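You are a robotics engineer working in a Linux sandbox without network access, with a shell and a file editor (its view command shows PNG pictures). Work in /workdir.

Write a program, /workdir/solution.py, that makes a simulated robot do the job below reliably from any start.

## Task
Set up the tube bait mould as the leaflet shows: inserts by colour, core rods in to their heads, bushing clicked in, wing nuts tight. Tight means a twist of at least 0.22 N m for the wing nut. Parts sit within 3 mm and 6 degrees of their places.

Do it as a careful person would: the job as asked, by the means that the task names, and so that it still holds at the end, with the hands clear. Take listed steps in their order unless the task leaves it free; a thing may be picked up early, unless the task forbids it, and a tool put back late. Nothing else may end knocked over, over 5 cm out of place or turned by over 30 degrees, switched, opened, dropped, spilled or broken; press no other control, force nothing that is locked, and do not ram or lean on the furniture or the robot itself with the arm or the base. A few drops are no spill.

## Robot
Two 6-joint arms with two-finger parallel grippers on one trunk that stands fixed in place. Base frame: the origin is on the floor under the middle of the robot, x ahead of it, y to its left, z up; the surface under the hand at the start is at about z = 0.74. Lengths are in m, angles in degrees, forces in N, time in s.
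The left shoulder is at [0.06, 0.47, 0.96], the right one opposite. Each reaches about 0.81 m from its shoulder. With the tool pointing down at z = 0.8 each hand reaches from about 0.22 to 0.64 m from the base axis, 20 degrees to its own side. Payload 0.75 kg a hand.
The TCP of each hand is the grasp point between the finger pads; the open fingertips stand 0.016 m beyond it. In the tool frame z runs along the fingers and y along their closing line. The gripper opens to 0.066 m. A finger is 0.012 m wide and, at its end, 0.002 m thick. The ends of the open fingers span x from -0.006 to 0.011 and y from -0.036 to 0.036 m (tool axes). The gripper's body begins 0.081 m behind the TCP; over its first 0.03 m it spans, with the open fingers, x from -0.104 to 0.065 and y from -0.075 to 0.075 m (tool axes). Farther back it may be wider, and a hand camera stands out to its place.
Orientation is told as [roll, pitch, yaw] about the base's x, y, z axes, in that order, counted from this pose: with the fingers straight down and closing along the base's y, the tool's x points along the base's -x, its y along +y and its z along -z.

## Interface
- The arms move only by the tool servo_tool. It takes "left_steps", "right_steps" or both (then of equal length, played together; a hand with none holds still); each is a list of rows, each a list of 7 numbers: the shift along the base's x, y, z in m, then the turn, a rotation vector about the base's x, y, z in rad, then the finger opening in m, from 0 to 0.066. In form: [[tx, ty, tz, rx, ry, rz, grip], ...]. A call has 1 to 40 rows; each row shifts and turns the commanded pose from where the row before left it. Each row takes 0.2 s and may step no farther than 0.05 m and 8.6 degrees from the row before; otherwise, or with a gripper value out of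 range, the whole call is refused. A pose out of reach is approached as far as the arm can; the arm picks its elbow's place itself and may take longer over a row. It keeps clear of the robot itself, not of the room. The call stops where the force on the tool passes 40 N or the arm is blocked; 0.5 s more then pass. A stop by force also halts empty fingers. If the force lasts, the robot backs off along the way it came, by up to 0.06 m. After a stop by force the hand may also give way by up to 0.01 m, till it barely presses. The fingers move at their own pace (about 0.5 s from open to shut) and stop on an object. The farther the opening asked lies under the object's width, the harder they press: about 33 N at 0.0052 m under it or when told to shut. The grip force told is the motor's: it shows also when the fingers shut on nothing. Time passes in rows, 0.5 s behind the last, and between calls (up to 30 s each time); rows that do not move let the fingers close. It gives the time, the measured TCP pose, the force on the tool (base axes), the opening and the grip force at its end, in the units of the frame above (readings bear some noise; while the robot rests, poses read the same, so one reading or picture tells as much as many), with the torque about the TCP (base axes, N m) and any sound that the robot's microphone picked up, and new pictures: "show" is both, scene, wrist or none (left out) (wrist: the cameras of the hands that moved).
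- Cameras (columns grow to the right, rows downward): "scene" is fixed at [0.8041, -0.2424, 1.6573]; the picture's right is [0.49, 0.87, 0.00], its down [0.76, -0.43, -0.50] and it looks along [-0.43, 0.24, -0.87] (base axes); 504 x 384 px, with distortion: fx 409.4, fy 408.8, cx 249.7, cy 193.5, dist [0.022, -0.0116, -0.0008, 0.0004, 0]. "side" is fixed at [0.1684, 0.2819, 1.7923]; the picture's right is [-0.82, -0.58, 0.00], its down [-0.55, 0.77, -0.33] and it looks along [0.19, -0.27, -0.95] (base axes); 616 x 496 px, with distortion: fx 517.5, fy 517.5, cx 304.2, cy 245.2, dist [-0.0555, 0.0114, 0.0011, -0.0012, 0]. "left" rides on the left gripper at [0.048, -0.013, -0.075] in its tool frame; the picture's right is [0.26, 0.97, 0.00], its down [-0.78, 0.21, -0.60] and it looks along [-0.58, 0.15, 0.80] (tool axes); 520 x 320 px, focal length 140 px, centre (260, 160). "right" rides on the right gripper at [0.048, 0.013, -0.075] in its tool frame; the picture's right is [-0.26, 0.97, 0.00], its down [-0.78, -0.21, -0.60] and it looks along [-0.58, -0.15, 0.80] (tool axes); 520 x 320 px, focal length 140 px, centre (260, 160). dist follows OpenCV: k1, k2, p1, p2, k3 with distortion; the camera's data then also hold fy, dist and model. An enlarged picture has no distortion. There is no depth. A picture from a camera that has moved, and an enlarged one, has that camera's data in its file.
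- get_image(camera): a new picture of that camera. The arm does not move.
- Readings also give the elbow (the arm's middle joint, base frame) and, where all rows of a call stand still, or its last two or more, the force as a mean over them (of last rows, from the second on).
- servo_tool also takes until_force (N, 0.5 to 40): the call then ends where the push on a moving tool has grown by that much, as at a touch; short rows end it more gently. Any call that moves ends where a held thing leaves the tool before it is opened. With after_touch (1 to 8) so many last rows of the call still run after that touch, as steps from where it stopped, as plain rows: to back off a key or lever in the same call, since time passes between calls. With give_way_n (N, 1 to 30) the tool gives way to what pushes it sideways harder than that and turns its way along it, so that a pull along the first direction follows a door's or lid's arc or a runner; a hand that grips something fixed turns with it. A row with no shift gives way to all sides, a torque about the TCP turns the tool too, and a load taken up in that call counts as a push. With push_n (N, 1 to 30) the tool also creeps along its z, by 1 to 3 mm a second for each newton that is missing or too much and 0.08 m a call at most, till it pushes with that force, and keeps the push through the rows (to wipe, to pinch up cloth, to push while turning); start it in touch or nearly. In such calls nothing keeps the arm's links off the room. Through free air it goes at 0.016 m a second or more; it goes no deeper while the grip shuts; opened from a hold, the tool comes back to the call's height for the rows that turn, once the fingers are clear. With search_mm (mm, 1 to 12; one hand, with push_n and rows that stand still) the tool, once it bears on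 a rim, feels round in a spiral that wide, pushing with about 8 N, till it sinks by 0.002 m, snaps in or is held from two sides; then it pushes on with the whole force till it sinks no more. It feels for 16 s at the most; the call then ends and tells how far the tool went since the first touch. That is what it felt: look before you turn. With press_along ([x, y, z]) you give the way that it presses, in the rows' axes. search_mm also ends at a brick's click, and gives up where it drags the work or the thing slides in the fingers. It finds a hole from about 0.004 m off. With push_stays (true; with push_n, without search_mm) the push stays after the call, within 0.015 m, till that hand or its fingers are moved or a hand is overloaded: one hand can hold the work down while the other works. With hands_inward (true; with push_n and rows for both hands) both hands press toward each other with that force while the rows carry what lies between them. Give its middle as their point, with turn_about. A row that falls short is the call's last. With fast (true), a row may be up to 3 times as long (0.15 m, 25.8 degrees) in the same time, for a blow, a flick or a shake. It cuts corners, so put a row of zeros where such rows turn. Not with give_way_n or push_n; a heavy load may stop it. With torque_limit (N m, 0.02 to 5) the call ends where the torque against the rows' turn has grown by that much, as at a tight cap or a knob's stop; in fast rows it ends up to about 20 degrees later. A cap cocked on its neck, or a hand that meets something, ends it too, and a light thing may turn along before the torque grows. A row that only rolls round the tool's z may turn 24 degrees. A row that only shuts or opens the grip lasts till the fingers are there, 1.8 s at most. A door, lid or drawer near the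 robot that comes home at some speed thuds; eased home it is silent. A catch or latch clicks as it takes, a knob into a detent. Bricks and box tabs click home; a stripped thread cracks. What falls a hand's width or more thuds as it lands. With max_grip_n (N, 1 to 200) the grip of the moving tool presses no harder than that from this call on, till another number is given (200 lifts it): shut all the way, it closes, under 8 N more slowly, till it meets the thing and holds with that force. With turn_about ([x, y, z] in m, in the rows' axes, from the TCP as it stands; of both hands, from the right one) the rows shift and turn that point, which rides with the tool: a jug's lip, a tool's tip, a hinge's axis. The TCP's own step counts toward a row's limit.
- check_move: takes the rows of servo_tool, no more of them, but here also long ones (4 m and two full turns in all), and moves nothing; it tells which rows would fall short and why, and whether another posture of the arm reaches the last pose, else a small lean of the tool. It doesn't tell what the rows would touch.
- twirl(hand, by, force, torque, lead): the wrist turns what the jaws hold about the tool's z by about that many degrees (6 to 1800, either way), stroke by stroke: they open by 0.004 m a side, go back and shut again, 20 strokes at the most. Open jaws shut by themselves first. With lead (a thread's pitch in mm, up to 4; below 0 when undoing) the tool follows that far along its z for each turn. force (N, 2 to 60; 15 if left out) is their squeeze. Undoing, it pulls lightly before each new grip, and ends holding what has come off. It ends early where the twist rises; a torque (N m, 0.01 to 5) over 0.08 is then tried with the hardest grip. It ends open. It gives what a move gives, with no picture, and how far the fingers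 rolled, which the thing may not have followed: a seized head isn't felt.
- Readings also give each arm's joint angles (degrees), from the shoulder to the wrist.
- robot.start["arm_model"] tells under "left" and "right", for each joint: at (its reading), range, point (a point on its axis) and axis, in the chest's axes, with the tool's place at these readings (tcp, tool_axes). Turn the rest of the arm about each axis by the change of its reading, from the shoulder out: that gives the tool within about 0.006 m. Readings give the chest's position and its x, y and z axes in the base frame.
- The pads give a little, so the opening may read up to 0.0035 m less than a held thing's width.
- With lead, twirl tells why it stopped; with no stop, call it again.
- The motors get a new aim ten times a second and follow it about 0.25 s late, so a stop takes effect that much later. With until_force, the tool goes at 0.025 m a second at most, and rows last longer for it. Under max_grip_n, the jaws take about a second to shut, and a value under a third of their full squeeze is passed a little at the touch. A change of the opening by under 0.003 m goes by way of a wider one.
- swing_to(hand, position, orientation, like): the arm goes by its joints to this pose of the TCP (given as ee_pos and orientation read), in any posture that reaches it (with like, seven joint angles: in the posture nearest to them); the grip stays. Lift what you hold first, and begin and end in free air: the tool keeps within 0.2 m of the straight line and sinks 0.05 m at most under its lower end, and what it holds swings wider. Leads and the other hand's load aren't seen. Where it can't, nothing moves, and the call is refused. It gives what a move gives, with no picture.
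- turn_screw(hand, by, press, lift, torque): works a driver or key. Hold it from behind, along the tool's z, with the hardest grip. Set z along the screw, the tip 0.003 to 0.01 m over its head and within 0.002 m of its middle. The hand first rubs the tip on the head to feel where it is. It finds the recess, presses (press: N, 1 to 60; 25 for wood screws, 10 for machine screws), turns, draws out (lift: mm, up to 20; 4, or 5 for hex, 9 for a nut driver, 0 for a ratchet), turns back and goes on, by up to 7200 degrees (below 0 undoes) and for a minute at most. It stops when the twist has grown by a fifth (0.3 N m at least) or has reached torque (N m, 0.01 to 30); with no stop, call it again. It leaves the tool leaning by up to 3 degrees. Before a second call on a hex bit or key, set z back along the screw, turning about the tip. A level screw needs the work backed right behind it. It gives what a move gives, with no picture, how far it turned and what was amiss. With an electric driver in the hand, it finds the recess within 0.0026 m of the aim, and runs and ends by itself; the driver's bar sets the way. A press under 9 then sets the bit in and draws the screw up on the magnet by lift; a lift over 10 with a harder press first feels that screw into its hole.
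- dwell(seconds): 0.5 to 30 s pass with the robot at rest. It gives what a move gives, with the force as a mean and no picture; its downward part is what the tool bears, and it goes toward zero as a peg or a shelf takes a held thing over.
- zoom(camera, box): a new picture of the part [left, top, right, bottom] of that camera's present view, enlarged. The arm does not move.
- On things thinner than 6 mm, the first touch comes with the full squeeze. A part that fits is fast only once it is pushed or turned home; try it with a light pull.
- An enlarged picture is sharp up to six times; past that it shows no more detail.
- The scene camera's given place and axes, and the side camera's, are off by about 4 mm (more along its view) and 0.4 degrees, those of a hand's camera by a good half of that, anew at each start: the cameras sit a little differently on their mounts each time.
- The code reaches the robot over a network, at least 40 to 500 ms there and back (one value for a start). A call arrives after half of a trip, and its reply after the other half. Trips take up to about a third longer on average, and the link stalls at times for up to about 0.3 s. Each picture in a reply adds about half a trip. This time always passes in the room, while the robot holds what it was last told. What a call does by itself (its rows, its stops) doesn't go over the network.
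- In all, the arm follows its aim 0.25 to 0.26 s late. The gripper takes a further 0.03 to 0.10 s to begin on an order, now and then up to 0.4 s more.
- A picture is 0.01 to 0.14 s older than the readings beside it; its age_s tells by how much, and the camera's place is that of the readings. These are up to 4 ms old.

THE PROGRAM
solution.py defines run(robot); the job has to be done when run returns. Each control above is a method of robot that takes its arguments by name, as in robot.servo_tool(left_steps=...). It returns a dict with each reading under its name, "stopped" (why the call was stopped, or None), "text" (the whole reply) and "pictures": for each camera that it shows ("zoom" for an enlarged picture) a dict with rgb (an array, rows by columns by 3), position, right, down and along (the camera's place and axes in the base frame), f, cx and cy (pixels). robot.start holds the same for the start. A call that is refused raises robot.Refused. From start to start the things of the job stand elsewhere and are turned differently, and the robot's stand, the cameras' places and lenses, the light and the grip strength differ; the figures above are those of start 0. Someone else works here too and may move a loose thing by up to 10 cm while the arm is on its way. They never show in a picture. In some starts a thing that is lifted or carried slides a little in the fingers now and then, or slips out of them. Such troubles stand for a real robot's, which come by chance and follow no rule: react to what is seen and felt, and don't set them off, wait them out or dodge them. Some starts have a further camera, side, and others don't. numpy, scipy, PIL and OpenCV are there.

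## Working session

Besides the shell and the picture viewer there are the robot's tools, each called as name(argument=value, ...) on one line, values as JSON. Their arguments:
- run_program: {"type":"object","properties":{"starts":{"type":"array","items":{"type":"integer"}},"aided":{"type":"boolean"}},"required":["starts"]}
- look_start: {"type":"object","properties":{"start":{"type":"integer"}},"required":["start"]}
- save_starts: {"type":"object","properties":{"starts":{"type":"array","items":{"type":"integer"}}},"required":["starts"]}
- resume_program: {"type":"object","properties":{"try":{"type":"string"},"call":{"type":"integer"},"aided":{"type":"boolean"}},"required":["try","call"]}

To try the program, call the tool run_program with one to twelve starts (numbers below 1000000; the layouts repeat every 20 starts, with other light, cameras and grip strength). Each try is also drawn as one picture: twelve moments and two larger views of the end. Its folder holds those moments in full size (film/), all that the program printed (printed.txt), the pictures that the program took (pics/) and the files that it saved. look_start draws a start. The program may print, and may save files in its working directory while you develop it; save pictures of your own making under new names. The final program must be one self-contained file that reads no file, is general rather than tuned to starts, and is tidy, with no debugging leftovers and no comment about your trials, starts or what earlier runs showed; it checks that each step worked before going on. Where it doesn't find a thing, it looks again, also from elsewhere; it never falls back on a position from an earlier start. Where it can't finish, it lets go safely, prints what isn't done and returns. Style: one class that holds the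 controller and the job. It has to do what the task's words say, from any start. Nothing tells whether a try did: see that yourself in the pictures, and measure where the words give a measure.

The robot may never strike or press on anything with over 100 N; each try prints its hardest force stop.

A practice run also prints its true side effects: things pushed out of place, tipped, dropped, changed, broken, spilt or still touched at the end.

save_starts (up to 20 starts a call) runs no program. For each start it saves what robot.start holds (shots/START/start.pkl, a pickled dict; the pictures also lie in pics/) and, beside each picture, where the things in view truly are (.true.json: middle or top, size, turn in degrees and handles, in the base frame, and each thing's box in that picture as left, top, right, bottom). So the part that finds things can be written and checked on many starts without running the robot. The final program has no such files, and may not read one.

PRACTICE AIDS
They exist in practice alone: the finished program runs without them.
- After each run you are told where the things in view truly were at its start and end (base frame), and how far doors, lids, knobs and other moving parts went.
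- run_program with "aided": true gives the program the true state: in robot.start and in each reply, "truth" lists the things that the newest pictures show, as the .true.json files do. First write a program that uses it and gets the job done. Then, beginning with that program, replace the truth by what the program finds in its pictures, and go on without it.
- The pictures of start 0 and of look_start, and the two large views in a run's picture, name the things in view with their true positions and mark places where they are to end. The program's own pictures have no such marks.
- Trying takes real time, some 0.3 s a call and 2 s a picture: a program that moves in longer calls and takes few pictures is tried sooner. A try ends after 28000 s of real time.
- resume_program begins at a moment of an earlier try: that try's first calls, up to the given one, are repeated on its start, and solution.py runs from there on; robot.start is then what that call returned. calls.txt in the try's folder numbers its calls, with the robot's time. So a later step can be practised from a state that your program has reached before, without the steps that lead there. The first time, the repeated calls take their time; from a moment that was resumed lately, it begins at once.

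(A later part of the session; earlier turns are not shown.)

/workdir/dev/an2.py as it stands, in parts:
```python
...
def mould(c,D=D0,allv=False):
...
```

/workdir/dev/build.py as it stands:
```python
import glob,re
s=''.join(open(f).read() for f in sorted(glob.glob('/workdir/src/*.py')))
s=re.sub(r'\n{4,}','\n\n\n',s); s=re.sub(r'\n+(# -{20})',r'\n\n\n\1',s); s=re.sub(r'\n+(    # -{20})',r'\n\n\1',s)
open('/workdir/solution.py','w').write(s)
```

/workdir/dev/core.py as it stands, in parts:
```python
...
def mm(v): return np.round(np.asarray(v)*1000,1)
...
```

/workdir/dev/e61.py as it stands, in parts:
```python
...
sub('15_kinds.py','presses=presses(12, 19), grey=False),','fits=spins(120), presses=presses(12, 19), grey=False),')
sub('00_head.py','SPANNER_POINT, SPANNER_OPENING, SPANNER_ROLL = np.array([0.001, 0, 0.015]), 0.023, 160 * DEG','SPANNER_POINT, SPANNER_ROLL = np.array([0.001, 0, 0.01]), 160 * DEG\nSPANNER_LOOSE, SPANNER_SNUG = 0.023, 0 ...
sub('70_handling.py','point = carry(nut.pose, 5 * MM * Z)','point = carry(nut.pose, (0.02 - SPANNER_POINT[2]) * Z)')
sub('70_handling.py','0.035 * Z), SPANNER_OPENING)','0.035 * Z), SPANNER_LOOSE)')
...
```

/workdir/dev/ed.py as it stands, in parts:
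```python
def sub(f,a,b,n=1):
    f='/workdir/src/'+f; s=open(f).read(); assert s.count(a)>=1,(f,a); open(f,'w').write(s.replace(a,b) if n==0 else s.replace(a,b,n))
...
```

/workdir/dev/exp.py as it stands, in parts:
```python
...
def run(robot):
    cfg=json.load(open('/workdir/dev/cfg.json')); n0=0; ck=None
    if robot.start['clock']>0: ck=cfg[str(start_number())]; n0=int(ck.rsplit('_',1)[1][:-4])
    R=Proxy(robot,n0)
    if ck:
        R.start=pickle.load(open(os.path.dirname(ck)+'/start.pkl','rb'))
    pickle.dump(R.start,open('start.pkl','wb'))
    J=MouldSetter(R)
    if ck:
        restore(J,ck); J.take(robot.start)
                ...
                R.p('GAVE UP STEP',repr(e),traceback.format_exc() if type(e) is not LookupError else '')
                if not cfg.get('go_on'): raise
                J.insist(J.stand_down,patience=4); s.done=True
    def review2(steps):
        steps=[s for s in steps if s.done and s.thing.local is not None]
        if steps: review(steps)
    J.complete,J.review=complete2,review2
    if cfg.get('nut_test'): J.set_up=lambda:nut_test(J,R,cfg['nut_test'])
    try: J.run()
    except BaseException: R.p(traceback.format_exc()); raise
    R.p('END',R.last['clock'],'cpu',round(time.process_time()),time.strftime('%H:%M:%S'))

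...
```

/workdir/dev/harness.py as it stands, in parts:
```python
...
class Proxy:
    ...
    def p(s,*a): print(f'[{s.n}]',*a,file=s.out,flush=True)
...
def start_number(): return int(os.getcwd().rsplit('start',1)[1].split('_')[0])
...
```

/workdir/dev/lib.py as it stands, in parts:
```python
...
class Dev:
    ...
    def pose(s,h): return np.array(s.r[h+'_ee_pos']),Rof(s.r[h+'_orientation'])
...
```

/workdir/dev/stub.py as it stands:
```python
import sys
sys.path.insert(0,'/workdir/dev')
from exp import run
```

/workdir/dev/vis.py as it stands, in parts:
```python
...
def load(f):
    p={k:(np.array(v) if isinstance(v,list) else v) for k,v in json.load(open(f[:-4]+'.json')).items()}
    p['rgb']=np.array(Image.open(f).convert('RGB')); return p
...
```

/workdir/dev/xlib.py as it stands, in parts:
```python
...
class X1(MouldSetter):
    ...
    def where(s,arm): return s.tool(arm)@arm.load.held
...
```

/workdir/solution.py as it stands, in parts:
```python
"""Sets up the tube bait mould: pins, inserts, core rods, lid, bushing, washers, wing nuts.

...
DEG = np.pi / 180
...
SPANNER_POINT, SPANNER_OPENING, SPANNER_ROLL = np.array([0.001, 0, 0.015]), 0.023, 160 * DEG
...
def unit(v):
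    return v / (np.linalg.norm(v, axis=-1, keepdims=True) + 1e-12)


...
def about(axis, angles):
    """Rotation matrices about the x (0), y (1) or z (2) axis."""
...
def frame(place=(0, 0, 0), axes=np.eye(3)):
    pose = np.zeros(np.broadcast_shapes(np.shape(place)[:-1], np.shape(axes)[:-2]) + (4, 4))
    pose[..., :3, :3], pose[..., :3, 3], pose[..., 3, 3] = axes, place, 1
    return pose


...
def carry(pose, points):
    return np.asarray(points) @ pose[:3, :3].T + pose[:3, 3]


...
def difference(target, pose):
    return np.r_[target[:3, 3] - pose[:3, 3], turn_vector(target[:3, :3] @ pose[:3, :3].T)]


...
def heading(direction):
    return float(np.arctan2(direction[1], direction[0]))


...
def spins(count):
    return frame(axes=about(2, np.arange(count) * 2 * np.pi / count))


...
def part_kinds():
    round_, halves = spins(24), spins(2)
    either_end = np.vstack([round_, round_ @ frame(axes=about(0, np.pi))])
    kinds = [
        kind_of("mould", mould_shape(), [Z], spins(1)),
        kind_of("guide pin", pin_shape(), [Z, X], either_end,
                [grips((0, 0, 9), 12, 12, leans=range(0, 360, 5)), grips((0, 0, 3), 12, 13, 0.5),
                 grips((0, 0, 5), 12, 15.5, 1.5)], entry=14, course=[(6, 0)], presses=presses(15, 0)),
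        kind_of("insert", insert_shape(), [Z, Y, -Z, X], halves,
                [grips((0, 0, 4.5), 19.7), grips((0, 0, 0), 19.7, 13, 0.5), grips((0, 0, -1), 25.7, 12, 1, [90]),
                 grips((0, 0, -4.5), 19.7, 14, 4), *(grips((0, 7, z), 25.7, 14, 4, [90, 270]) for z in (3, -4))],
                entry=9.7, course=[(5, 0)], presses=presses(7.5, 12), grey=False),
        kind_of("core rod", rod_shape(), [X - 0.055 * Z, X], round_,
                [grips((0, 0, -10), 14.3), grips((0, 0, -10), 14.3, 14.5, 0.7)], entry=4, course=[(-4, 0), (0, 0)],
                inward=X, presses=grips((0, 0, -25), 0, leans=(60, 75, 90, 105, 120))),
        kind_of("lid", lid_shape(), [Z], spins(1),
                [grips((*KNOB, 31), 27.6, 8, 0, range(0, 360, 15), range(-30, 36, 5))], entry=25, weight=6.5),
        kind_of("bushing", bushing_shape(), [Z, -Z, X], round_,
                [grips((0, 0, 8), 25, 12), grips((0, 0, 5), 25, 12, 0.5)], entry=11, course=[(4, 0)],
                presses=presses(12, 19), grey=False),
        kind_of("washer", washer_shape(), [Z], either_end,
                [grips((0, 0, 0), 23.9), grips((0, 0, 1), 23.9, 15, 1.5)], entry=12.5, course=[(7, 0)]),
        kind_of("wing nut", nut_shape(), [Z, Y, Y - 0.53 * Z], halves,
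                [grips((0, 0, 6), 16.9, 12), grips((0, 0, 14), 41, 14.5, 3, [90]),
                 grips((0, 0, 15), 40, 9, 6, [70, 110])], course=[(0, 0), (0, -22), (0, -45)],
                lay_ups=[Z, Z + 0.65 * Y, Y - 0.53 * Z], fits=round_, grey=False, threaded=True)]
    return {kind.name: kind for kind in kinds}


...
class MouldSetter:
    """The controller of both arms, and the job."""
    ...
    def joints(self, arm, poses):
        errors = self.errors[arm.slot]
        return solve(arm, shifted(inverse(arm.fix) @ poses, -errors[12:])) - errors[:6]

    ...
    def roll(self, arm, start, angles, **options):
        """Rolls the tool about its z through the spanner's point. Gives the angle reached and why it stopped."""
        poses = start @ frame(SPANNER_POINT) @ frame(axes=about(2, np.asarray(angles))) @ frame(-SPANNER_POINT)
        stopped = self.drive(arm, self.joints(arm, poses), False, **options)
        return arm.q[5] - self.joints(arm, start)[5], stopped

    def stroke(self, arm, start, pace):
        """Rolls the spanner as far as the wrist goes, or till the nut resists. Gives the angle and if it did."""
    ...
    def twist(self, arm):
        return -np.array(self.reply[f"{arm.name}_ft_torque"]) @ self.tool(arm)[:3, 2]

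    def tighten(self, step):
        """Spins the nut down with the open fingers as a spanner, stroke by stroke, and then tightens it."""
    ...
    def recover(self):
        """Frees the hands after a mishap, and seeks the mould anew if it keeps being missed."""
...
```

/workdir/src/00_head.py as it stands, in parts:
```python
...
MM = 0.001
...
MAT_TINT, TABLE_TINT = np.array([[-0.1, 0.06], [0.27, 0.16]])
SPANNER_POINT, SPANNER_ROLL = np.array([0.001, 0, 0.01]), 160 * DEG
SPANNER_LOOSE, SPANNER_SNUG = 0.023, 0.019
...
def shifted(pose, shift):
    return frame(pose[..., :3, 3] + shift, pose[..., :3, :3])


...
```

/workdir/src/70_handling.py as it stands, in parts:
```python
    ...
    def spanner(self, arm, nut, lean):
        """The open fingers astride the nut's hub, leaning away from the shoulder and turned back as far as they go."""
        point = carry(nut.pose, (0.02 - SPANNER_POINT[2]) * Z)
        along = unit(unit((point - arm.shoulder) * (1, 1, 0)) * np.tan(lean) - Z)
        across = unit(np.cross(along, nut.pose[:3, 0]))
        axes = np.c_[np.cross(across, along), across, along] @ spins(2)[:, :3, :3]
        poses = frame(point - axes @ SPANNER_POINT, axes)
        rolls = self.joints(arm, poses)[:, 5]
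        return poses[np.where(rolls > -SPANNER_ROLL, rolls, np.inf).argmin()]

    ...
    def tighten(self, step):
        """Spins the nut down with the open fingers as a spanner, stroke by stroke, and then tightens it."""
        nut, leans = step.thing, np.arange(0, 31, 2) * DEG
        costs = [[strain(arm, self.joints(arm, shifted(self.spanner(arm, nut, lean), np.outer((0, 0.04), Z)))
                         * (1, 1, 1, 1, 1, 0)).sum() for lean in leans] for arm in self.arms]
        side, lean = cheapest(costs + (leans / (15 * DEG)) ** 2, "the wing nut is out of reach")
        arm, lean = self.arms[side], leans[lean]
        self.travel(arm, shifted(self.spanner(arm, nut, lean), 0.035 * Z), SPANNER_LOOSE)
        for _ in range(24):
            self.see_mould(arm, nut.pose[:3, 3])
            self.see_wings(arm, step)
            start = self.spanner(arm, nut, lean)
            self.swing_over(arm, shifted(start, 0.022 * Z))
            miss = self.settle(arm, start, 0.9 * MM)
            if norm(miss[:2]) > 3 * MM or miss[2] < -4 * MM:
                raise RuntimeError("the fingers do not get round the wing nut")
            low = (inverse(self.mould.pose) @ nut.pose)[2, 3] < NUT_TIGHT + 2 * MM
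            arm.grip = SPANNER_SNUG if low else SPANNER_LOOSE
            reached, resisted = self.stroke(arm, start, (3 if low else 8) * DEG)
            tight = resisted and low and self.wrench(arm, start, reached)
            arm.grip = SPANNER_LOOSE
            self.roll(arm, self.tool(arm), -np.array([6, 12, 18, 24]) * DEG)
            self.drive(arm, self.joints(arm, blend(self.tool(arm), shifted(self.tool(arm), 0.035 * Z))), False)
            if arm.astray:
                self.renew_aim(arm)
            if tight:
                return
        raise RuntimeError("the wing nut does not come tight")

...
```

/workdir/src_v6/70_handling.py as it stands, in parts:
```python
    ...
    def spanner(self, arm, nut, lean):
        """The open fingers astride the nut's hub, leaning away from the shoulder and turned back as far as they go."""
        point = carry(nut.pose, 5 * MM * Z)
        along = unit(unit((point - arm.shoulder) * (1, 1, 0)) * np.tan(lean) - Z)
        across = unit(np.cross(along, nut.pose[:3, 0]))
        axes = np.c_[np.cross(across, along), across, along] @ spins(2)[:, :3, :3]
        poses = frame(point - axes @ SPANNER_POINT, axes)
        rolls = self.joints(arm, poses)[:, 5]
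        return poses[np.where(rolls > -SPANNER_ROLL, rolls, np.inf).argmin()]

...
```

```bash
cd /workdir/dev; python - <<'E'
s=open('exp.py').read()
s=s.replace("    try: J.run()\n","""    if cfg.get('spanner_test',{}).get(str(start_number())):
        su=J.set_up; J.set_up=lambda:(su(),spanner_test(J,R,cfg['spanner_test'][str(start_number())]))
    try: J.run()
""")
s+='''
def spanner_test(J,R,cases):
    class Enough(Exception): pass
    st={}; stroke,wings,roll=J.stroke,J.see_wings,J.roll
    def spanner(arm,nut,lean):
        lean=max(lean,st['lean']*DEG) ; st['used']=(arm.name,round(lean/DEG))
        point=carry(nut.pose,(0.02-core.SPANNER_POINT[2])*Z); way=about(2,st['off']*DEG)@unit((point-arm.shoulder)*(1,1,0))
        st['phase']=round((heading(nut.pose[:3,0])-heading(way))/DEG%180)
        along=unit(way*np.tan(lean)-Z); across=unit(np.cross(along,nut.pose[:3,0]))
        axes=np.c_[np.cross(across,along),across,along]@spins(2)[:,:3,:3]
        poses=frame(point-axes@core.SPANNER_POINT,axes); rolls=J.joints(arm,poses)[:,5]
        return poses[np.where(rolls>-SPANNER_ROLL,rolls,np.inf).argmin()]
    def stroke2(*a): st['n']+=1; r=stroke(*a); st['log'].append(f'[{r[0]/DEG:.0f}{"!" if r[1] else ""}]'); return r
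    def roll2(arm,start,angles,**k):
        r=roll(arm,start,angles,**k)
        if len(angles)==2: st['log'].append(f'{100*J.twist(arm):.0f}')
        return r
    def wings2(*a):
        if st['n']==0:
            if 'm' in st: R.p('TEST moved',mm(J.mould.pose[:2,3]-st['m'][:2,3]),round(difference(J.mould.pose,st['m'])[5]/DEG,1))
            st['m']=J.mould.pose.copy()
        if st['n']>=2: raise Enough
        wings(*a)
    J.spanner,J.stroke,J.see_wings,J.roll=spanner,stroke2,wings2,roll2
    core.print=lambda *a:None
    for nut,lean,off in cases:
        for name,pz,snug in(('old',.015,.023),('new',.01,.019)):
            core.SPANNER_POINT=np.array([.001,0,pz]); core.SPANNER_SNUG=snug; st.update(lean=lean,off=off,n=0,log=[]); res='ok'
            try: J.tighten(J.steps[nut])
            except Enough: res='FAIL'
            except RuntimeError as e:
                res=str(e)[:50]
                try: J.recover()
                except RuntimeError: pass
            R.p('TEST',name,nut,st['used'],'phase',st['phase'],res,*st['log'])
'''
open('exp.py','w').write(s)
import json
sk=["guide pin","insert","core rod"]
json.dump({"skip":{"229":sk+["bushing"],"191":sk+["bushing"],"234":sk,"205":sk+["bushing"]},
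"spanner_test":{"229":[[16,0,0],[16,0,-20],[16,0,20]],"191":[[16,0,0],[17,0,0],[17,0,25],[17,0,-25]],"234":[[16,0,0],[17,0,0]],"205":[[17,22,-60],[17,22,-30],[17,22,0],[17,22,30],[17,22,60]]}},open('cfg.json','w'))
E
cd ..; cp dev/stub.py solution.py
```

```text
(no output)
```

run_program(starts=[229,191,234,205])

```text
start 229: the program ran to its end; ended at 1386 s after 718 calls; force stops 0; side effects: none; picture: runs/042_start229/film.png
truly, at the start (base frame, m): guide pin middle [0.494, 0.26, 0.766], turned -101.0 degrees; guide pin middle [0.378, 0.124, 0.766], turned -79.0 degrees; red skirt insert middle [0.437, -0.228, 0.759], turned -55.0 degrees; core rod middle [0.575, -0.14, 0.765], turned -90.0 degrees; gold skirt insert middle [0.435, -0.305, 0.759], turned -177.0 degrees; core rod middle [0.575, -0.178, 0.765], turned -90.0 degrees; green skirt insert middle [0.384, -0.146, 0.759], turned 23.0 degrees; core rod middle [0.575, -0.216, 0.765], turned -90.0 degrees; blue skirt insert middle [0.375, -0.248, 0.759], turned 158.0 degrees; core rod middle [0.575, -0.254, 0.765], turned -90.0 degrees; purple skirt insert middle [0.447, -0.166, 0.759], turned 140.0 degrees; core rod middle [0.575, -0.292, 0.765], turned -90.0 degrees; tube mould lid middle [0.585, 0.34, 0.784], turned -90.0 degrees; clamp washer middle [0.46, 0.275, 0.761], turned -90.0 degrees; clamp washer middle [0.46, 0.325, 0.761], turned -90.0 degrees; sprue bushing middle [0.415, -0.082, 0.762], turned 83.0 degrees
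truly, at the end (base frame, m): guide pin middle [0.494, 0.26, 0.766], turned -101.0 degrees; guide pin middle [0.378, 0.124, 0.766], turned -79.0 degrees; red skirt insert middle [0.437, -0.228, 0.759], turned -55.0 degrees; core rod middle [0.576, -0.14, 0.765], turned -90.0 degrees; gold skirt insert middle [0.435, -0.305, 0.759], turned -177.0 degrees; core rod middle [0.576, -0.178, 0.765], turned -90.0 degrees; green skirt insert middle [0.384, -0.146, 0.759], turned 23.0 degrees; core rod middle [0.576, -0.216, 0.765], turned -90.0 degrees; blue skirt insert middle [0.375, -0.248, 0.759], turned 158.0 degrees; core rod middle [0.576, -0.254, 0.765], turned -90.0 degrees; purple skirt insert middle [0.447, -0.166, 0.759], turned 140.0 degrees; core rod middle [0.576, -0.292, 0.765], turned -90.0 degrees; tube mould lid middle [0.535, 0.052, 0.798], turned -89.0 degrees; clamp washer middle [0.536, -0.032, 0.792], turned -145.0 degrees; clamp washer middle [0.534, 0.138, 0.792], turned -164.0 degrees; sprue bushing middle [0.415, -0.082, 0.762], turned 83.0 degrees
The wing nut is tight at 0.49 N m.
The wing nut is tight at 0.42 N m.

start 191: the program ran to its end; ended at 1610 s after 812 calls; force stops 0; side effects: none; picture: runs/042_start191/film.png
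truly, at the start (base frame, m): guide pin middle [0.485, 0.365, 0.766], turned -139.0 degrees; guide pin middle [0.509, -0.134, 0.766], turned -24.0 degrees; red skirt insert middle [0.469, -0.312, 0.759], turned 47.0 degrees; core rod middle [0.575, -0.19, 0.765], turned -90.0 degrees; gold skirt insert middle [0.395, -0.373, 0.759], turned 123.0 degrees; core rod middle [0.575, -0.228, 0.765], turned -90.0 degrees; green skirt insert middle [0.438, -0.193, 0.759], turned -11.0 degrees; core rod middle [0.575, -0.266, 0.765], turned -90.0 degrees; blue skirt insert middle [0.419, -0.33, 0.759], turned -5.0 degrees; core rod middle [0.575, -0.304, 0.765], turned -90.0 degrees; purple skirt insert middle [0.423, -0.24, 0.759], turned 134.0 degrees; core rod middle [0.575, -0.342, 0.765], turned -90.0 degrees; tube mould lid middle [0.585, 0.29, 0.784], turned -90.0 degrees; clamp washer middle [0.46, 0.225, 0.761], turned -90.0 degrees; clamp washer middle [0.46, 0.275, 0.761], turned -90.0 degrees; sprue bushing middle [0.355, -0.115, 0.762], turned 85.0 degrees
truly, at the end (base frame, m): guide pin middle [0.485, 0.365, 0.766], turned -139.0 degrees; guide pin middle [0.509, -0.134, 0.766], turned -24.0 degrees; red skirt insert middle [0.469, -0.312, 0.759], turned 47.0 degrees; core rod middle [0.575, -0.19, 0.765], turned -90.0 degrees; gold skirt insert middle [0.395, -0.373, 0.759], turned 123.0 degrees; core rod middle [0.575, -0.228, 0.765], turned -90.0 degrees; green skirt insert middle [0.438, -0.193, 0.759], turned -11.0 degrees; core rod middle [0.575, -0.266, 0.765], turned -90.0 degrees; blue skirt insert middle [0.419, -0.33, 0.759], turned -5.0 degrees; core rod middle [0.575, -0.304, 0.765], turned -90.0 degrees; purple skirt insert middle [0.423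, -0.24, 0.759], turned 134.0 degrees; core rod middle [0.575, -0.342, 0.765], turned -90.0 degrees; tube mould lid middle [0.531, 0.001, 0.798], turned -89.0 degrees; clamp washer middle [0.532, -0.083, 0.792], turned -167.0 degrees; clamp washer middle [0.53, 0.086, 0.792], turned 138.0 degrees; sprue bushing middle [0.355, -0.115, 0.762], turned 85.0 degrees
Trying again: the fingers do not get round the wing nut.
The wing nut is tight at 0.39 N m.
The wing nut is tight at 0.41 N m.

start 234: the program ran to its end; ended at 1600 s after 779 calls; force stops 0; side effects: none; picture: runs/042_start234/film.png
truly, at the start (base frame, m): guide pin middle [0.401, -0.089, 0.766], turned -102.0 degrees; guide pin middle [0.363, -0.068, 0.766], turned 38.0 degrees; red skirt insert middle [0.412, -0.304, 0.759], turned -91.0 degrees; core rod middle [0.575, -0.19, 0.765], turned -90.0 degrees; gold skirt insert middle [0.437, -0.379, 0.759], turned -155.0 degrees; core rod middle [0.575, -0.228, 0.765], turned -90.0 degrees; green skirt insert middle [0.378, -0.169, 0.759], turned 0.0 degrees; core rod middle [0.575, -0.266, 0.765], turned -90.0 degrees; blue skirt insert middle [0.495, -0.346, 0.759], turned 2.0 degrees; core rod middle [0.575, -0.304, 0.765], turned -90.0 degrees; purple skirt insert middle [0.381, -0.224, 0.759], turned 47.0 degrees; core rod middle [0.575, -0.342, 0.765], turned -90.0 degrees; tube mould lid middle [0.585, 0.29, 0.784], turned -90.0 degrees; clamp washer middle [0.46, 0.225, 0.761], turned -90.0 degrees; clamp washer middle [0.46, 0.275, 0.761], turned -90.0 degrees; sprue bushing middle [0.352, -0.114, 0.762], turned 66.0 degrees
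truly, at the end (base frame, m): guide pin middle [0.401, -0.089, 0.766], turned -102.0 degrees; guide pin middle [0.363, -0.068, 0.766], turned 38.0 degrees; red skirt insert middle [0.412, -0.304, 0.759], turned -91.0 degrees; core rod middle [0.576, -0.19, 0.765], turned -90.0 degrees; gold skirt insert middle [0.437, -0.379, 0.759], turned -155.0 degrees; core rod middle [0.576, -0.228, 0.765], turned -90.0 degrees; green skirt insert middle [0.378, -0.169, 0.759], turned 0.0 degrees; core rod middle [0.576, -0.266, 0.765], turned -90.0 degrees; blue skirt insert middle [0.495, -0.346, 0.759], turned 2.0 degrees; core rod middle [0.576, -0.304, 0.765], turned -90.0 degrees; purple skirt insert middle [0.381, -0.224, 0.759], turned 47.0 degrees; core rod middle [0.576, -0.342, 0.765], turned -90.0 degrees; tube mould lid middle [0.536, 0.002, 0.798], turned -90.0 degrees; clamp washer middle [0.536, -0.084, 0.792], turned -38.0 degrees; clamp washer middle [0.535, 0.086, 0.792], turned -60.0 degrees; sprue bushing middle [0.57, 0.002, 0.79], turned 91.0 degrees
The wing nut is tight at 0.46 N m.
The wing nut is tight at 0.50 N m.

start 205: the program ran to its end; ended at 1377 s after 767 calls; force stops 0; side effects: none; picture: runs/042_start205/film.png
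truly, at the start (base frame, m): guide pin middle [0.36, 0.153, 0.766], turned -137.0 degrees; guide pin middle [0.316, 0.206, 0.766], turned 29.0 degrees; red skirt insert middle [0.312, -0.212, 0.759], turned 34.0 degrees; core rod middle [0.525, -0.14, 0.765], turned -90.0 degrees; gold skirt insert middle [0.412, -0.293, 0.759], turned 71.0 degrees; core rod middle [0.525, -0.178, 0.765], turned -90.0 degrees; green skirt insert middle [0.394, -0.137, 0.759], turned -90.0 degrees; core rod middle [0.525, -0.216, 0.765], turned -90.0 degrees; blue skirt insert middle [0.32, -0.274, 0.759], turned 7.0 degrees; core rod middle [0.525, -0.254, 0.765], turned -90.0 degrees; purple skirt insert middle [0.318, -0.165, 0.759], turned -146.0 degrees; core rod middle [0.525, -0.292, 0.765], turned -90.0 degrees; tube mould lid middle [0.535, 0.34, 0.784], turned -90.0 degrees; clamp washer middle [0.41, 0.275, 0.761], turned -90.0 degrees; clamp washer middle [0.41, 0.325, 0.761], turned -90.0 degrees; sprue bushing middle [0.368, 0.005, 0.762], turned 163.0 degrees
truly, at the end (base frame, m): guide pin middle [0.36, 0.153, 0.766], turned -137.0 degrees; guide pin middle [0.316, 0.206, 0.766], turned 29.0 degrees; red skirt insert middle [0.312, -0.212, 0.759], turned 34.0 degrees; core rod middle [0.526, -0.14, 0.765], turned -90.0 degrees; gold skirt insert middle [0.412, -0.293, 0.759], turned 71.0 degrees; core rod middle [0.526, -0.178, 0.765], turned -90.0 degrees; green skirt insert middle [0.394, -0.137, 0.759], turned -90.0 degrees; core rod middle [0.526, -0.216, 0.765], turned -90.0 degrees; blue skirt insert middle [0.32, -0.274, 0.759], turned 7.0 degrees; core rod middle [0.526, -0.254, 0.765], turned -90.0 degrees; purple skirt insert middle [0.318, -0.165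, 0.759], turned -146.0 degrees; core rod middle [0.526, -0.292, 0.765], turned -90.0 degrees; tube mould lid middle [0.479, 0.052, 0.798], turned -86.0 degrees; clamp washer middle [0.485, -0.032, 0.792], turned 126.0 degrees; clamp washer middle [0.473, 0.138, 0.792], turned -95.0 degrees; sprue bushing middle [0.368, 0.005, 0.762], turned 163.0 degrees
Trying again: the washer left the fingers.
Trying again: the fingers do not get round the wing nut.
Trying again: the fingers do not get round the wing nut.
The wing nut is tight at 0.41 N m.
The wing nut is tight at 0.49 N m.
```

```bash
cd /workdir; cp dev/solution_039.py solution.py; for s in 229 191 234 205; do echo == $s; grep -E "TEST|Traceback|Error" runs/042_start$s/log.txt | sed -E 's/^\[[0-9]+\] TEST //' | awk '/^moved/{printf "   -> %s\n",$0;next}{printf "%s",$0}'; echo; done; grep -E "PICK|LAY|SEAT|PRESS" runs/042_start234/log.txt | head -12
```

```text
== 229
old 16 ('right', 20) phase 170 FAIL [54!] 7 0 -0 6 9 10 3 6 7 14 10 8 [73!] -1 5 -4 5 1 0 8 3 4 5 4 -0   -> moved [1.5 0.7] 0.7
new 16 ('right', 22) phase 170 ok [47!] 25 30 34 50   -> moved [0.3 0.1] 0.1
old 16 ('right', 22) phase 4 ok [51!] 1 6 2 12 9 11 14 25 14 8 4 10 [49!] 26 34 32 38 40   -> moved [0.1 0.2] 0.0
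new 16 ('right', 22) phase 178 ok [45!] 37 45   -> moved [0. 0.] 0.0
old 16 ('right', 20) phase 137 ok [47!] 35 39 49   -> moved [-0.1  0. ] -0.0
new 16 ('right', 22) phase 134 ok [31!] 39 41
== 191
old 16 ('right', 12) phase 73 ok [50!] 4 2 5 2 3 2 11 15 32 47   -> moved [-0.1  0. ] 0.0
new 16 ('right', 12) phase 59 ok [42!] 23 33 54   -> moved [-0.3  0.1] 0.0
old 17 ('left', 12) phase 88 ok [58!] 44   -> moved [-0.2  0.1] 0.0
new 17 ('left', 12) phase 78 ok [43!] 29 37 50   -> moved [-0.1  0.1] 0.0
old 17 ('left', 12) phase 53 ok [48!] 26 37 49   -> moved [-0.3  0.1] 0.1
new 17 ('left', 12) phase 53 ok [42!] 30 44   -> moved [-0.1  0.1] 0.1
old 17 ('left', 12) phase 102 ok [46!] -2 28 44   -> moved [-0.2  0. ] 0.1
new 17 ('left', 12) phase 101 ok [42!] 15 29 43
== 234
old 16 ('right', 14) phase 170 ok [72!] 16 26 27 27 16 6 15 -2 1 6 4 4 [67!] 30 44   -> moved [1.1 0.4] 0.4
new 16 ('right', 14) phase 157 ok [43!] 25 30 45   -> moved [-0.1  0.2] 0.1
old 17 ('left', 12) phase 86 ok [75!] 19 38 45   -> moved [-0.   0.1] 0.1
new 17 ('left', 12) phase 75 ok [41!] 24 35 50
== 205
old 17 ('left', 22) phase 163 ok [95!] 4 3 -5 4 -6 -6 8 5 6 6 8 5 [60!] 30 44   -> moved [-4.8  2.1] 3.2
new 17 ('left', 22) phase 150 ok [45!] 30 42   -> moved [0.  0.1] -0.0
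old 17 ('left', 22) phase 119 ok [43!] 33 53   -> moved [ 0. -0.] -0.0
new 17 ('left', 22) phase 118 ok [36!] -0 4 23 29 25 29 37 30 38 59   -> moved [-0.2 -0. ] 0.0
old 17 ('left', 22) phase 87 ok [42!] 22 40 50   -> moved [-0.1 -0. ] 0.0
new 17 ('left', 22) phase 87 the fingers do not get round the wing nut   -> moved [-0.  -0.1] -0.0
old 17 ('left', 22) phase 58 ok [88!] 27 44   -> moved [0.1 0. ] -0.1
new 17 ('left', 22) phase 56 ok [48!] 30 24 43   -> moved [ 0.2 -0.1] -0.1
old 17 ('left', 22) phase 25 ok [51!] 22 37 48   -> moved [-0.3  0.2] 0.1
new 17 ('left', 22) phase 25 ok [47!] 34 37 51
[234] PICK lid left [584.4 293.2 784.8] cam 30 yaw -60 tilt 0
[243] SEAT left cam 30 yaw -59 tilt -0
[270] PICK bushing left [ 353.8 -112.4  761.7] cam 39 yaw -30 tilt 0
[279] SEAT left cam 40 yaw -6 tilt -0
[304] PRESS bushing
[320] PRESS bushing
[336] PICK washer left [460.2 227.  762.2] cam -0 yaw 0 tilt -0
[345] LAY left [372.   50.  753.5] cam 0 yaw 0 tilt 1
[356] PICK washer right [372.9  48.2 753.2] cam -19 yaw -150 tilt -1
[366] SEAT right cam -20 yaw -105 tilt -0
[388] PICK washer left [459.9 277.1 761.9] cam 20 yaw -90 tilt -0
[398] SEAT left cam 20 yaw -60 tilt -1
```

```bash
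cd /workdir; for s in 229 191 234 205; do echo == $s; grep -v "stopped: None | stops so far" runs/042_start$s/log.txt | awk '/DONE 15/{f=1} f' | awk '/DONE 17/{exit} 1' | grep -E "roll|wings|mould|PRINT|settle" | sed -E 's/^\[[0-9]+\] +//; s/roll ([-0-9]+) ([-0-9]+) q6 [-0-9]+ tq /r\2:/; s/wings ([0-9]+) \[.* ([0-9.]+) ?\] [0-9.]+/| w\1 z\2/; s/stopped in row.*/STOP/' | tr '\n' ' ' | tr -s ' ' | cut -c1-2400; echo; done
```

```text
== 229
mould left 2.9 0.79 271 [538.2 51.1 777.4] -0.15 | w104 z24.4 r219:0.12 | w110 z24.1 settle left [-0.4 -0.4 2. ] calls 3 r225:0.07 | w106 z23.6 settle left [0.9 1. 1.2] calls 3 r222:0.1 | w109 z23.1 settle left [1.2 0.5 1.7] calls 3 r224:0.16 | w108 z22.4 settle left [ 0.3 -1.6 -0.6] calls 3 r224:0.08 | w110 z21.9 settle left [-0.7 -0.9 -0.9] calls 3 r225:0.13 | w108 z21.1 r224:0.12 | w110 z20.6 r226:0.09 | w110 z20.1 r226:0.09 | w106 z19.4 r111:0.05 r222:0.08 | w105 z18.7 settle left [0.9 0.5 1.2] calls 3 r110:0.1 r222:0.04 | w100 z18.3 r109:-0.04 r118:0.11 STOP r118:0.2 r118:0.39 r119:0.49 PRINT The wing nut is tight at 0.49 N m. settle left [ 0.6 -1. 0.3] calls 4 | w120 z24.9 r155:0.01 r315:0.07 | w30 z24. r225:0.03 | w30 z23.2 r224:0.06 | w30 z22.4 settle left [ 1.1 -0.5 1.8] calls 3 r225:0.07 | w29 z21.8 r224:0.02 | w29 z21.1 r224:-0.01 | w30 z20.6 r225:0.01 | w30 z20.1 r224:0.07 | w29 z19.4 settle left [-0.2 -0.1 -1.7] calls 1 r113:0.01 r224:0.04 | w24 z18.8 r108:0.06 r219:0.01 | w24 z18.2 settle left [-0.5 -0. 2. ] calls 3 r110:0.04 r190:0.07 STOP r190:0.19 r191:0.26 r193:0.32 r194:0.33 r195:0.36 r196:0.42 PRINT The wing nut is tight at 0.42 N m. 

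== 191
settle left [-0.2 -1.1 2. ] calls 1 settle left [ 1. -0.4 2.1] calls 4 | w13 z25. r154:0.1 r314:0.06 | w100 z23.9 settle left [ 0.3 -1.4 -0.6] calls 3 r223:-0.0 | w100 z23.2 r222:0.11 | w100 z22.5 r223:0.03 | w98 z21.9 r221:0.05 | w100 z21.4 settle left [-0.2 0.3 1.5] calls 3 r222:0.0 | w101 z21. r223:0.03 | w100 z20.4 settle left [0.2 0.3 1.7] calls 3 r222:0.02 | w100 z19.6 settle left [ 1. -0.8 3.5] calls 3 r111:0.01 r222:0.06 | w95 z19. r109:0.1 r152:0.0 STOP r153:0.05 r154:0.05 r156:-0.03 r158:0.08 r159:0.02 r161:0.01 r162:0.03 r164:0.02 r165:0.03 r167:0.03 r168:0.02 r169:0.02 | w142 z18.1 settle left [ 0.2 -3. -8.9] calls 3 PRINT Trying again: the fingers do not get round the wing nut. | w143 z17.9 settle left [-1.7 0.6 0.8] calls 3 r87:0.03 r177:0.06 r247:0.14 STOP r248:0.28 r249:0.27 r250:0.35 r251:0.39 r253:0.36 PRINT The wing nut is tight at 0.39 N m. settle left [-0.4 -0.2 1.7] calls 4 | w121 z24.8 r158:0.07 r318:0.1 | w26 z24.1 r224:0.02 | w26 z23.5 settle left [ 0.1 0.4 -1.9] calls 1 r223:0.06 | w29 z23. settle left [ 0.6 -0.2 -1.2] calls 1 r227:0.04 | w28 z22.2 settle left [0.1 0. 1.9] calls 2 r226:0.08 | w25 z21.7 r222:0.07 | w27 z21. settle left [ 1.3 -1.6 3. ] calls 3 r225:0.08 | w25 z20.2 settle left [ 2. -0.1 2.9] calls 3 r223:0.03 | w27 z19.7 r111:0.01 r225:0.07 | w21 z19.2 r111:0.05 r219:0.03 | w21 z18.6 r111:0.07 r198:0.16 STOP r198:0.41 PRINT The wing nut is tight at 0.41 N m. 

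== 234
| w106 z24.4 r227:0.03 | w100 z24.3 settle left [-0.2 0.5 1.8] calls 2 r221:0.08 | w103 z24.2 r224:0.04 | w100 z23.4 r221:0.08 | w101 z22.9 r221:0.1 | w101 z22.3 settle left [ 0.6 -0.3 -1.5] calls 2 r221:0.05 | w101 z21.8 r222:0.08 | w100 z21.1 r221:0.09 | w101 z20.5 r222:-0.01 | w100 z19.9 r221:0.11 | w104 z19.4 r111:0.09 r225:0.07 | w97 z18.9 settle left [-0.2 1.3 1.7] calls 3 r107:0.06 STOP r108:0.18 r110:0.06 r111:0.08 r112:0.04 STOP r114:0.22 r114:0.29 r115:0.32 r116:0.46 PRINT The wing nut is tight at 0.46 N m. | w122 z24.4 r140:0.04 | w25 z24.5 r223:0.1 | w26 z24.1 r224:0.03 | w22 z23.4 r220:0.04 | w24 z23. r222:0.11 | w27 z22.3 settle left [ 1.3 -0.3 1.9] calls 3 r226:0.02 | w27 z21.7 r226:-0.02 | w23 z21.1 r221:0.02 | w27 z20.5 r225:0.12 | w28 z19.8 settle left [ 0.4 -1.4 0.1] calls 3 r226:0.03 | w23 z19.4 r110:0.11 r221:0.05 | w18 z18.6 r109:0.01 r197:0.21 STOP r197:0.5 PRINT The wing nut is tight at 0.50 N m. 

== 205
| w106 z24.8 r221:-0.01 | w107 z23.9 r222:0.08 | w107 z23. settle left [ 0.1 -0.1 -1.6] calls 1 r222:0.13 | w109 z22.3 settle left [ 0. -0.6 -1.6] calls 1 r224:0.02 | w108 z21.7 r223:0.12 | w110 z21.3 r225:0.08 | w107 z20.7 settle left [ -2.3 -0.9 -10.1] calls 3 PRINT Trying again: the fingers do not get round the wing nut. | w107 z20.7 settle left [1.5 0.1 4. ] calls 3 r222:0.13 | w110 z20. r226:-0.01 | w106 z19.5 settle left [ 1.1 -2. 2.4] calls 3 r110:0.06 r221:0.11 | w103 z18.9 r110:0.1 r219:0.06 | w103 z18.2 r110:0.07 r115:0.02 STOP r116:0.05 r117:0.03 r118:0.13 r120:0.08 r121:0.11 r124:0.03 r125:0.11 r126:0.06 r127:0.06 r129:0.03 r131:0.04 r132:0.01 | w10 z18. settle left [ -2.7 -1. -15. ] calls 3 PRINT Trying again: the fingers do not get round the wing nut. | w56 z18. r82:0.36 r83:0.27 r84:0.29 r85:0.34 r86:0.41 PRINT The wing nut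 is tight at 0.41 N m. | w132 z24.2 r151:0.02 | w26 z24.4 r226:0.03 | w27 z24. settle left [-0.2 0.4 -1.6] calls 1 r226:0.08 | w27 z23.4 r226:0.03 | w27 z22.8 settle left [1.2 0.9 1.8] calls 3 r226:0.05 | w27 z22.3 settle left [-0.1 0.1 -1.6] calls 1 r226:-0.0 | w27 z21.6 r226:0.02 | w27 z21. r226:0.04 | w27 z20.3 r226:0.03 | w28 z19.8 r227:0.04 | w25 z19.3 r113:0.08 r224:0.04 | w22 z18.7 r110:0.07 r179:0.02 STOP r180:0.18 r180:0.25 r181:0.33 r183:0.38 r184:0.38 r185:0.49 PRINT The wing nut is tight at 0.49 N m. 
```

```bash
cd /workdir/dev; cat > e62.py <<'E'
from ed import *
sub('00_head.py','np.array([0.001, 0, 0.01]), 160','np.array([0.001, 0, 0.015]), 160')
sub('70_handling.py','point = carry(nut.pose, (0.02 - SPANNER_POINT[2]) * Z)','point = carry(nut.pose, 5 * MM * Z)')
sub('70_handling.py','''            arm.grip = SPANNER_SNUG if low else SPANNER_LOOSE
''','''            if low:
                arm.grip, start = SPANNER_SNUG, shifted(start, 4 * MM * start[:3, 2] * (1, 1, 0))
''')
sub('70_handling.py','''stroke by stroke, and then tightens it."""''','''stroke by stroke, and then tightens it.

        For the last turns the fingers close in on the hub, so that they cannot slip past the wings.
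        """''')
E
python e62.py; echo '{}' > cfg.json; python -c "import core"; python lint.py | grep -v "unused local"; cd ..; python dev/build.py; python -c "
import solution,pickle
from types import SimpleNamespace as N
solution.MouldSetter(N(start=pickle.load(open('shots/234/start.pkl','rb')))); print('ok')"; rm -rf __pycache__; cp solution.py dev/solution_043.py; rm -rf src_v7; cp -r src src_v7; diff dev/solution_039.py solution.py; grep -n -i -E "open\(|pickle|/workdir|truth|trial|debug" solution.py
```

```text
unused globals {'run'}
missing attrs set() unused {'run', '__init__'}
long lines [] 1918
ok
24c24,25
< SPANNER_POINT, SPANNER_OPENING, SPANNER_ROLL = np.array([0.001, 0, 0.015]), 0.023, 160 * DEG
---
> SPANNER_POINT, SPANNER_ROLL = np.array([0.001, 0, 0.015]), 160 * DEG
> SPANNER_LOOSE, SPANNER_SNUG = 0.023, 0.019
414c415
<                 presses=presses(12, 19), grey=False),
---
>                 fits=spins(120), presses=presses(12, 19), grey=False),
1717c1718,1721
<         """Spins the nut down with the open fingers as a spanner, stroke by stroke, and then tightens it."""
---
>         """Spins the nut down with the open fingers as a spanner, stroke by stroke, and then tightens it.
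> 
>         For the last turns the fingers close in on the hub, so that they cannot slip past the wings.
>         """
1723c1727
<         self.travel(arm, shifted(self.spanner(arm, nut, lean), 0.035 * Z), SPANNER_OPENING)
---
>         self.travel(arm, shifted(self.spanner(arm, nut, lean), 0.035 * Z), SPANNER_LOOSE)
1732a1737,1738
>             if low:
>                 arm.grip, start = SPANNER_SNUG, shifted(start, 4 * MM * start[:3, 2] * (1, 1, 0))
1734a1741
>             arm.grip = SPANNER_LOOSE
```

```bash
cd /workdir; ls; cmp solution.py dev/solution_043.py && echo same; wc -l solution.py; ls tries 2>/dev/null | tail -20
```

```text
dev
pics
runs
shots
solution.py
src
src_old
src_v1
src_v2
src_v3
src_v4
src_v5
src_v6
src_v7
start0
v
same
1918 solution.py
```

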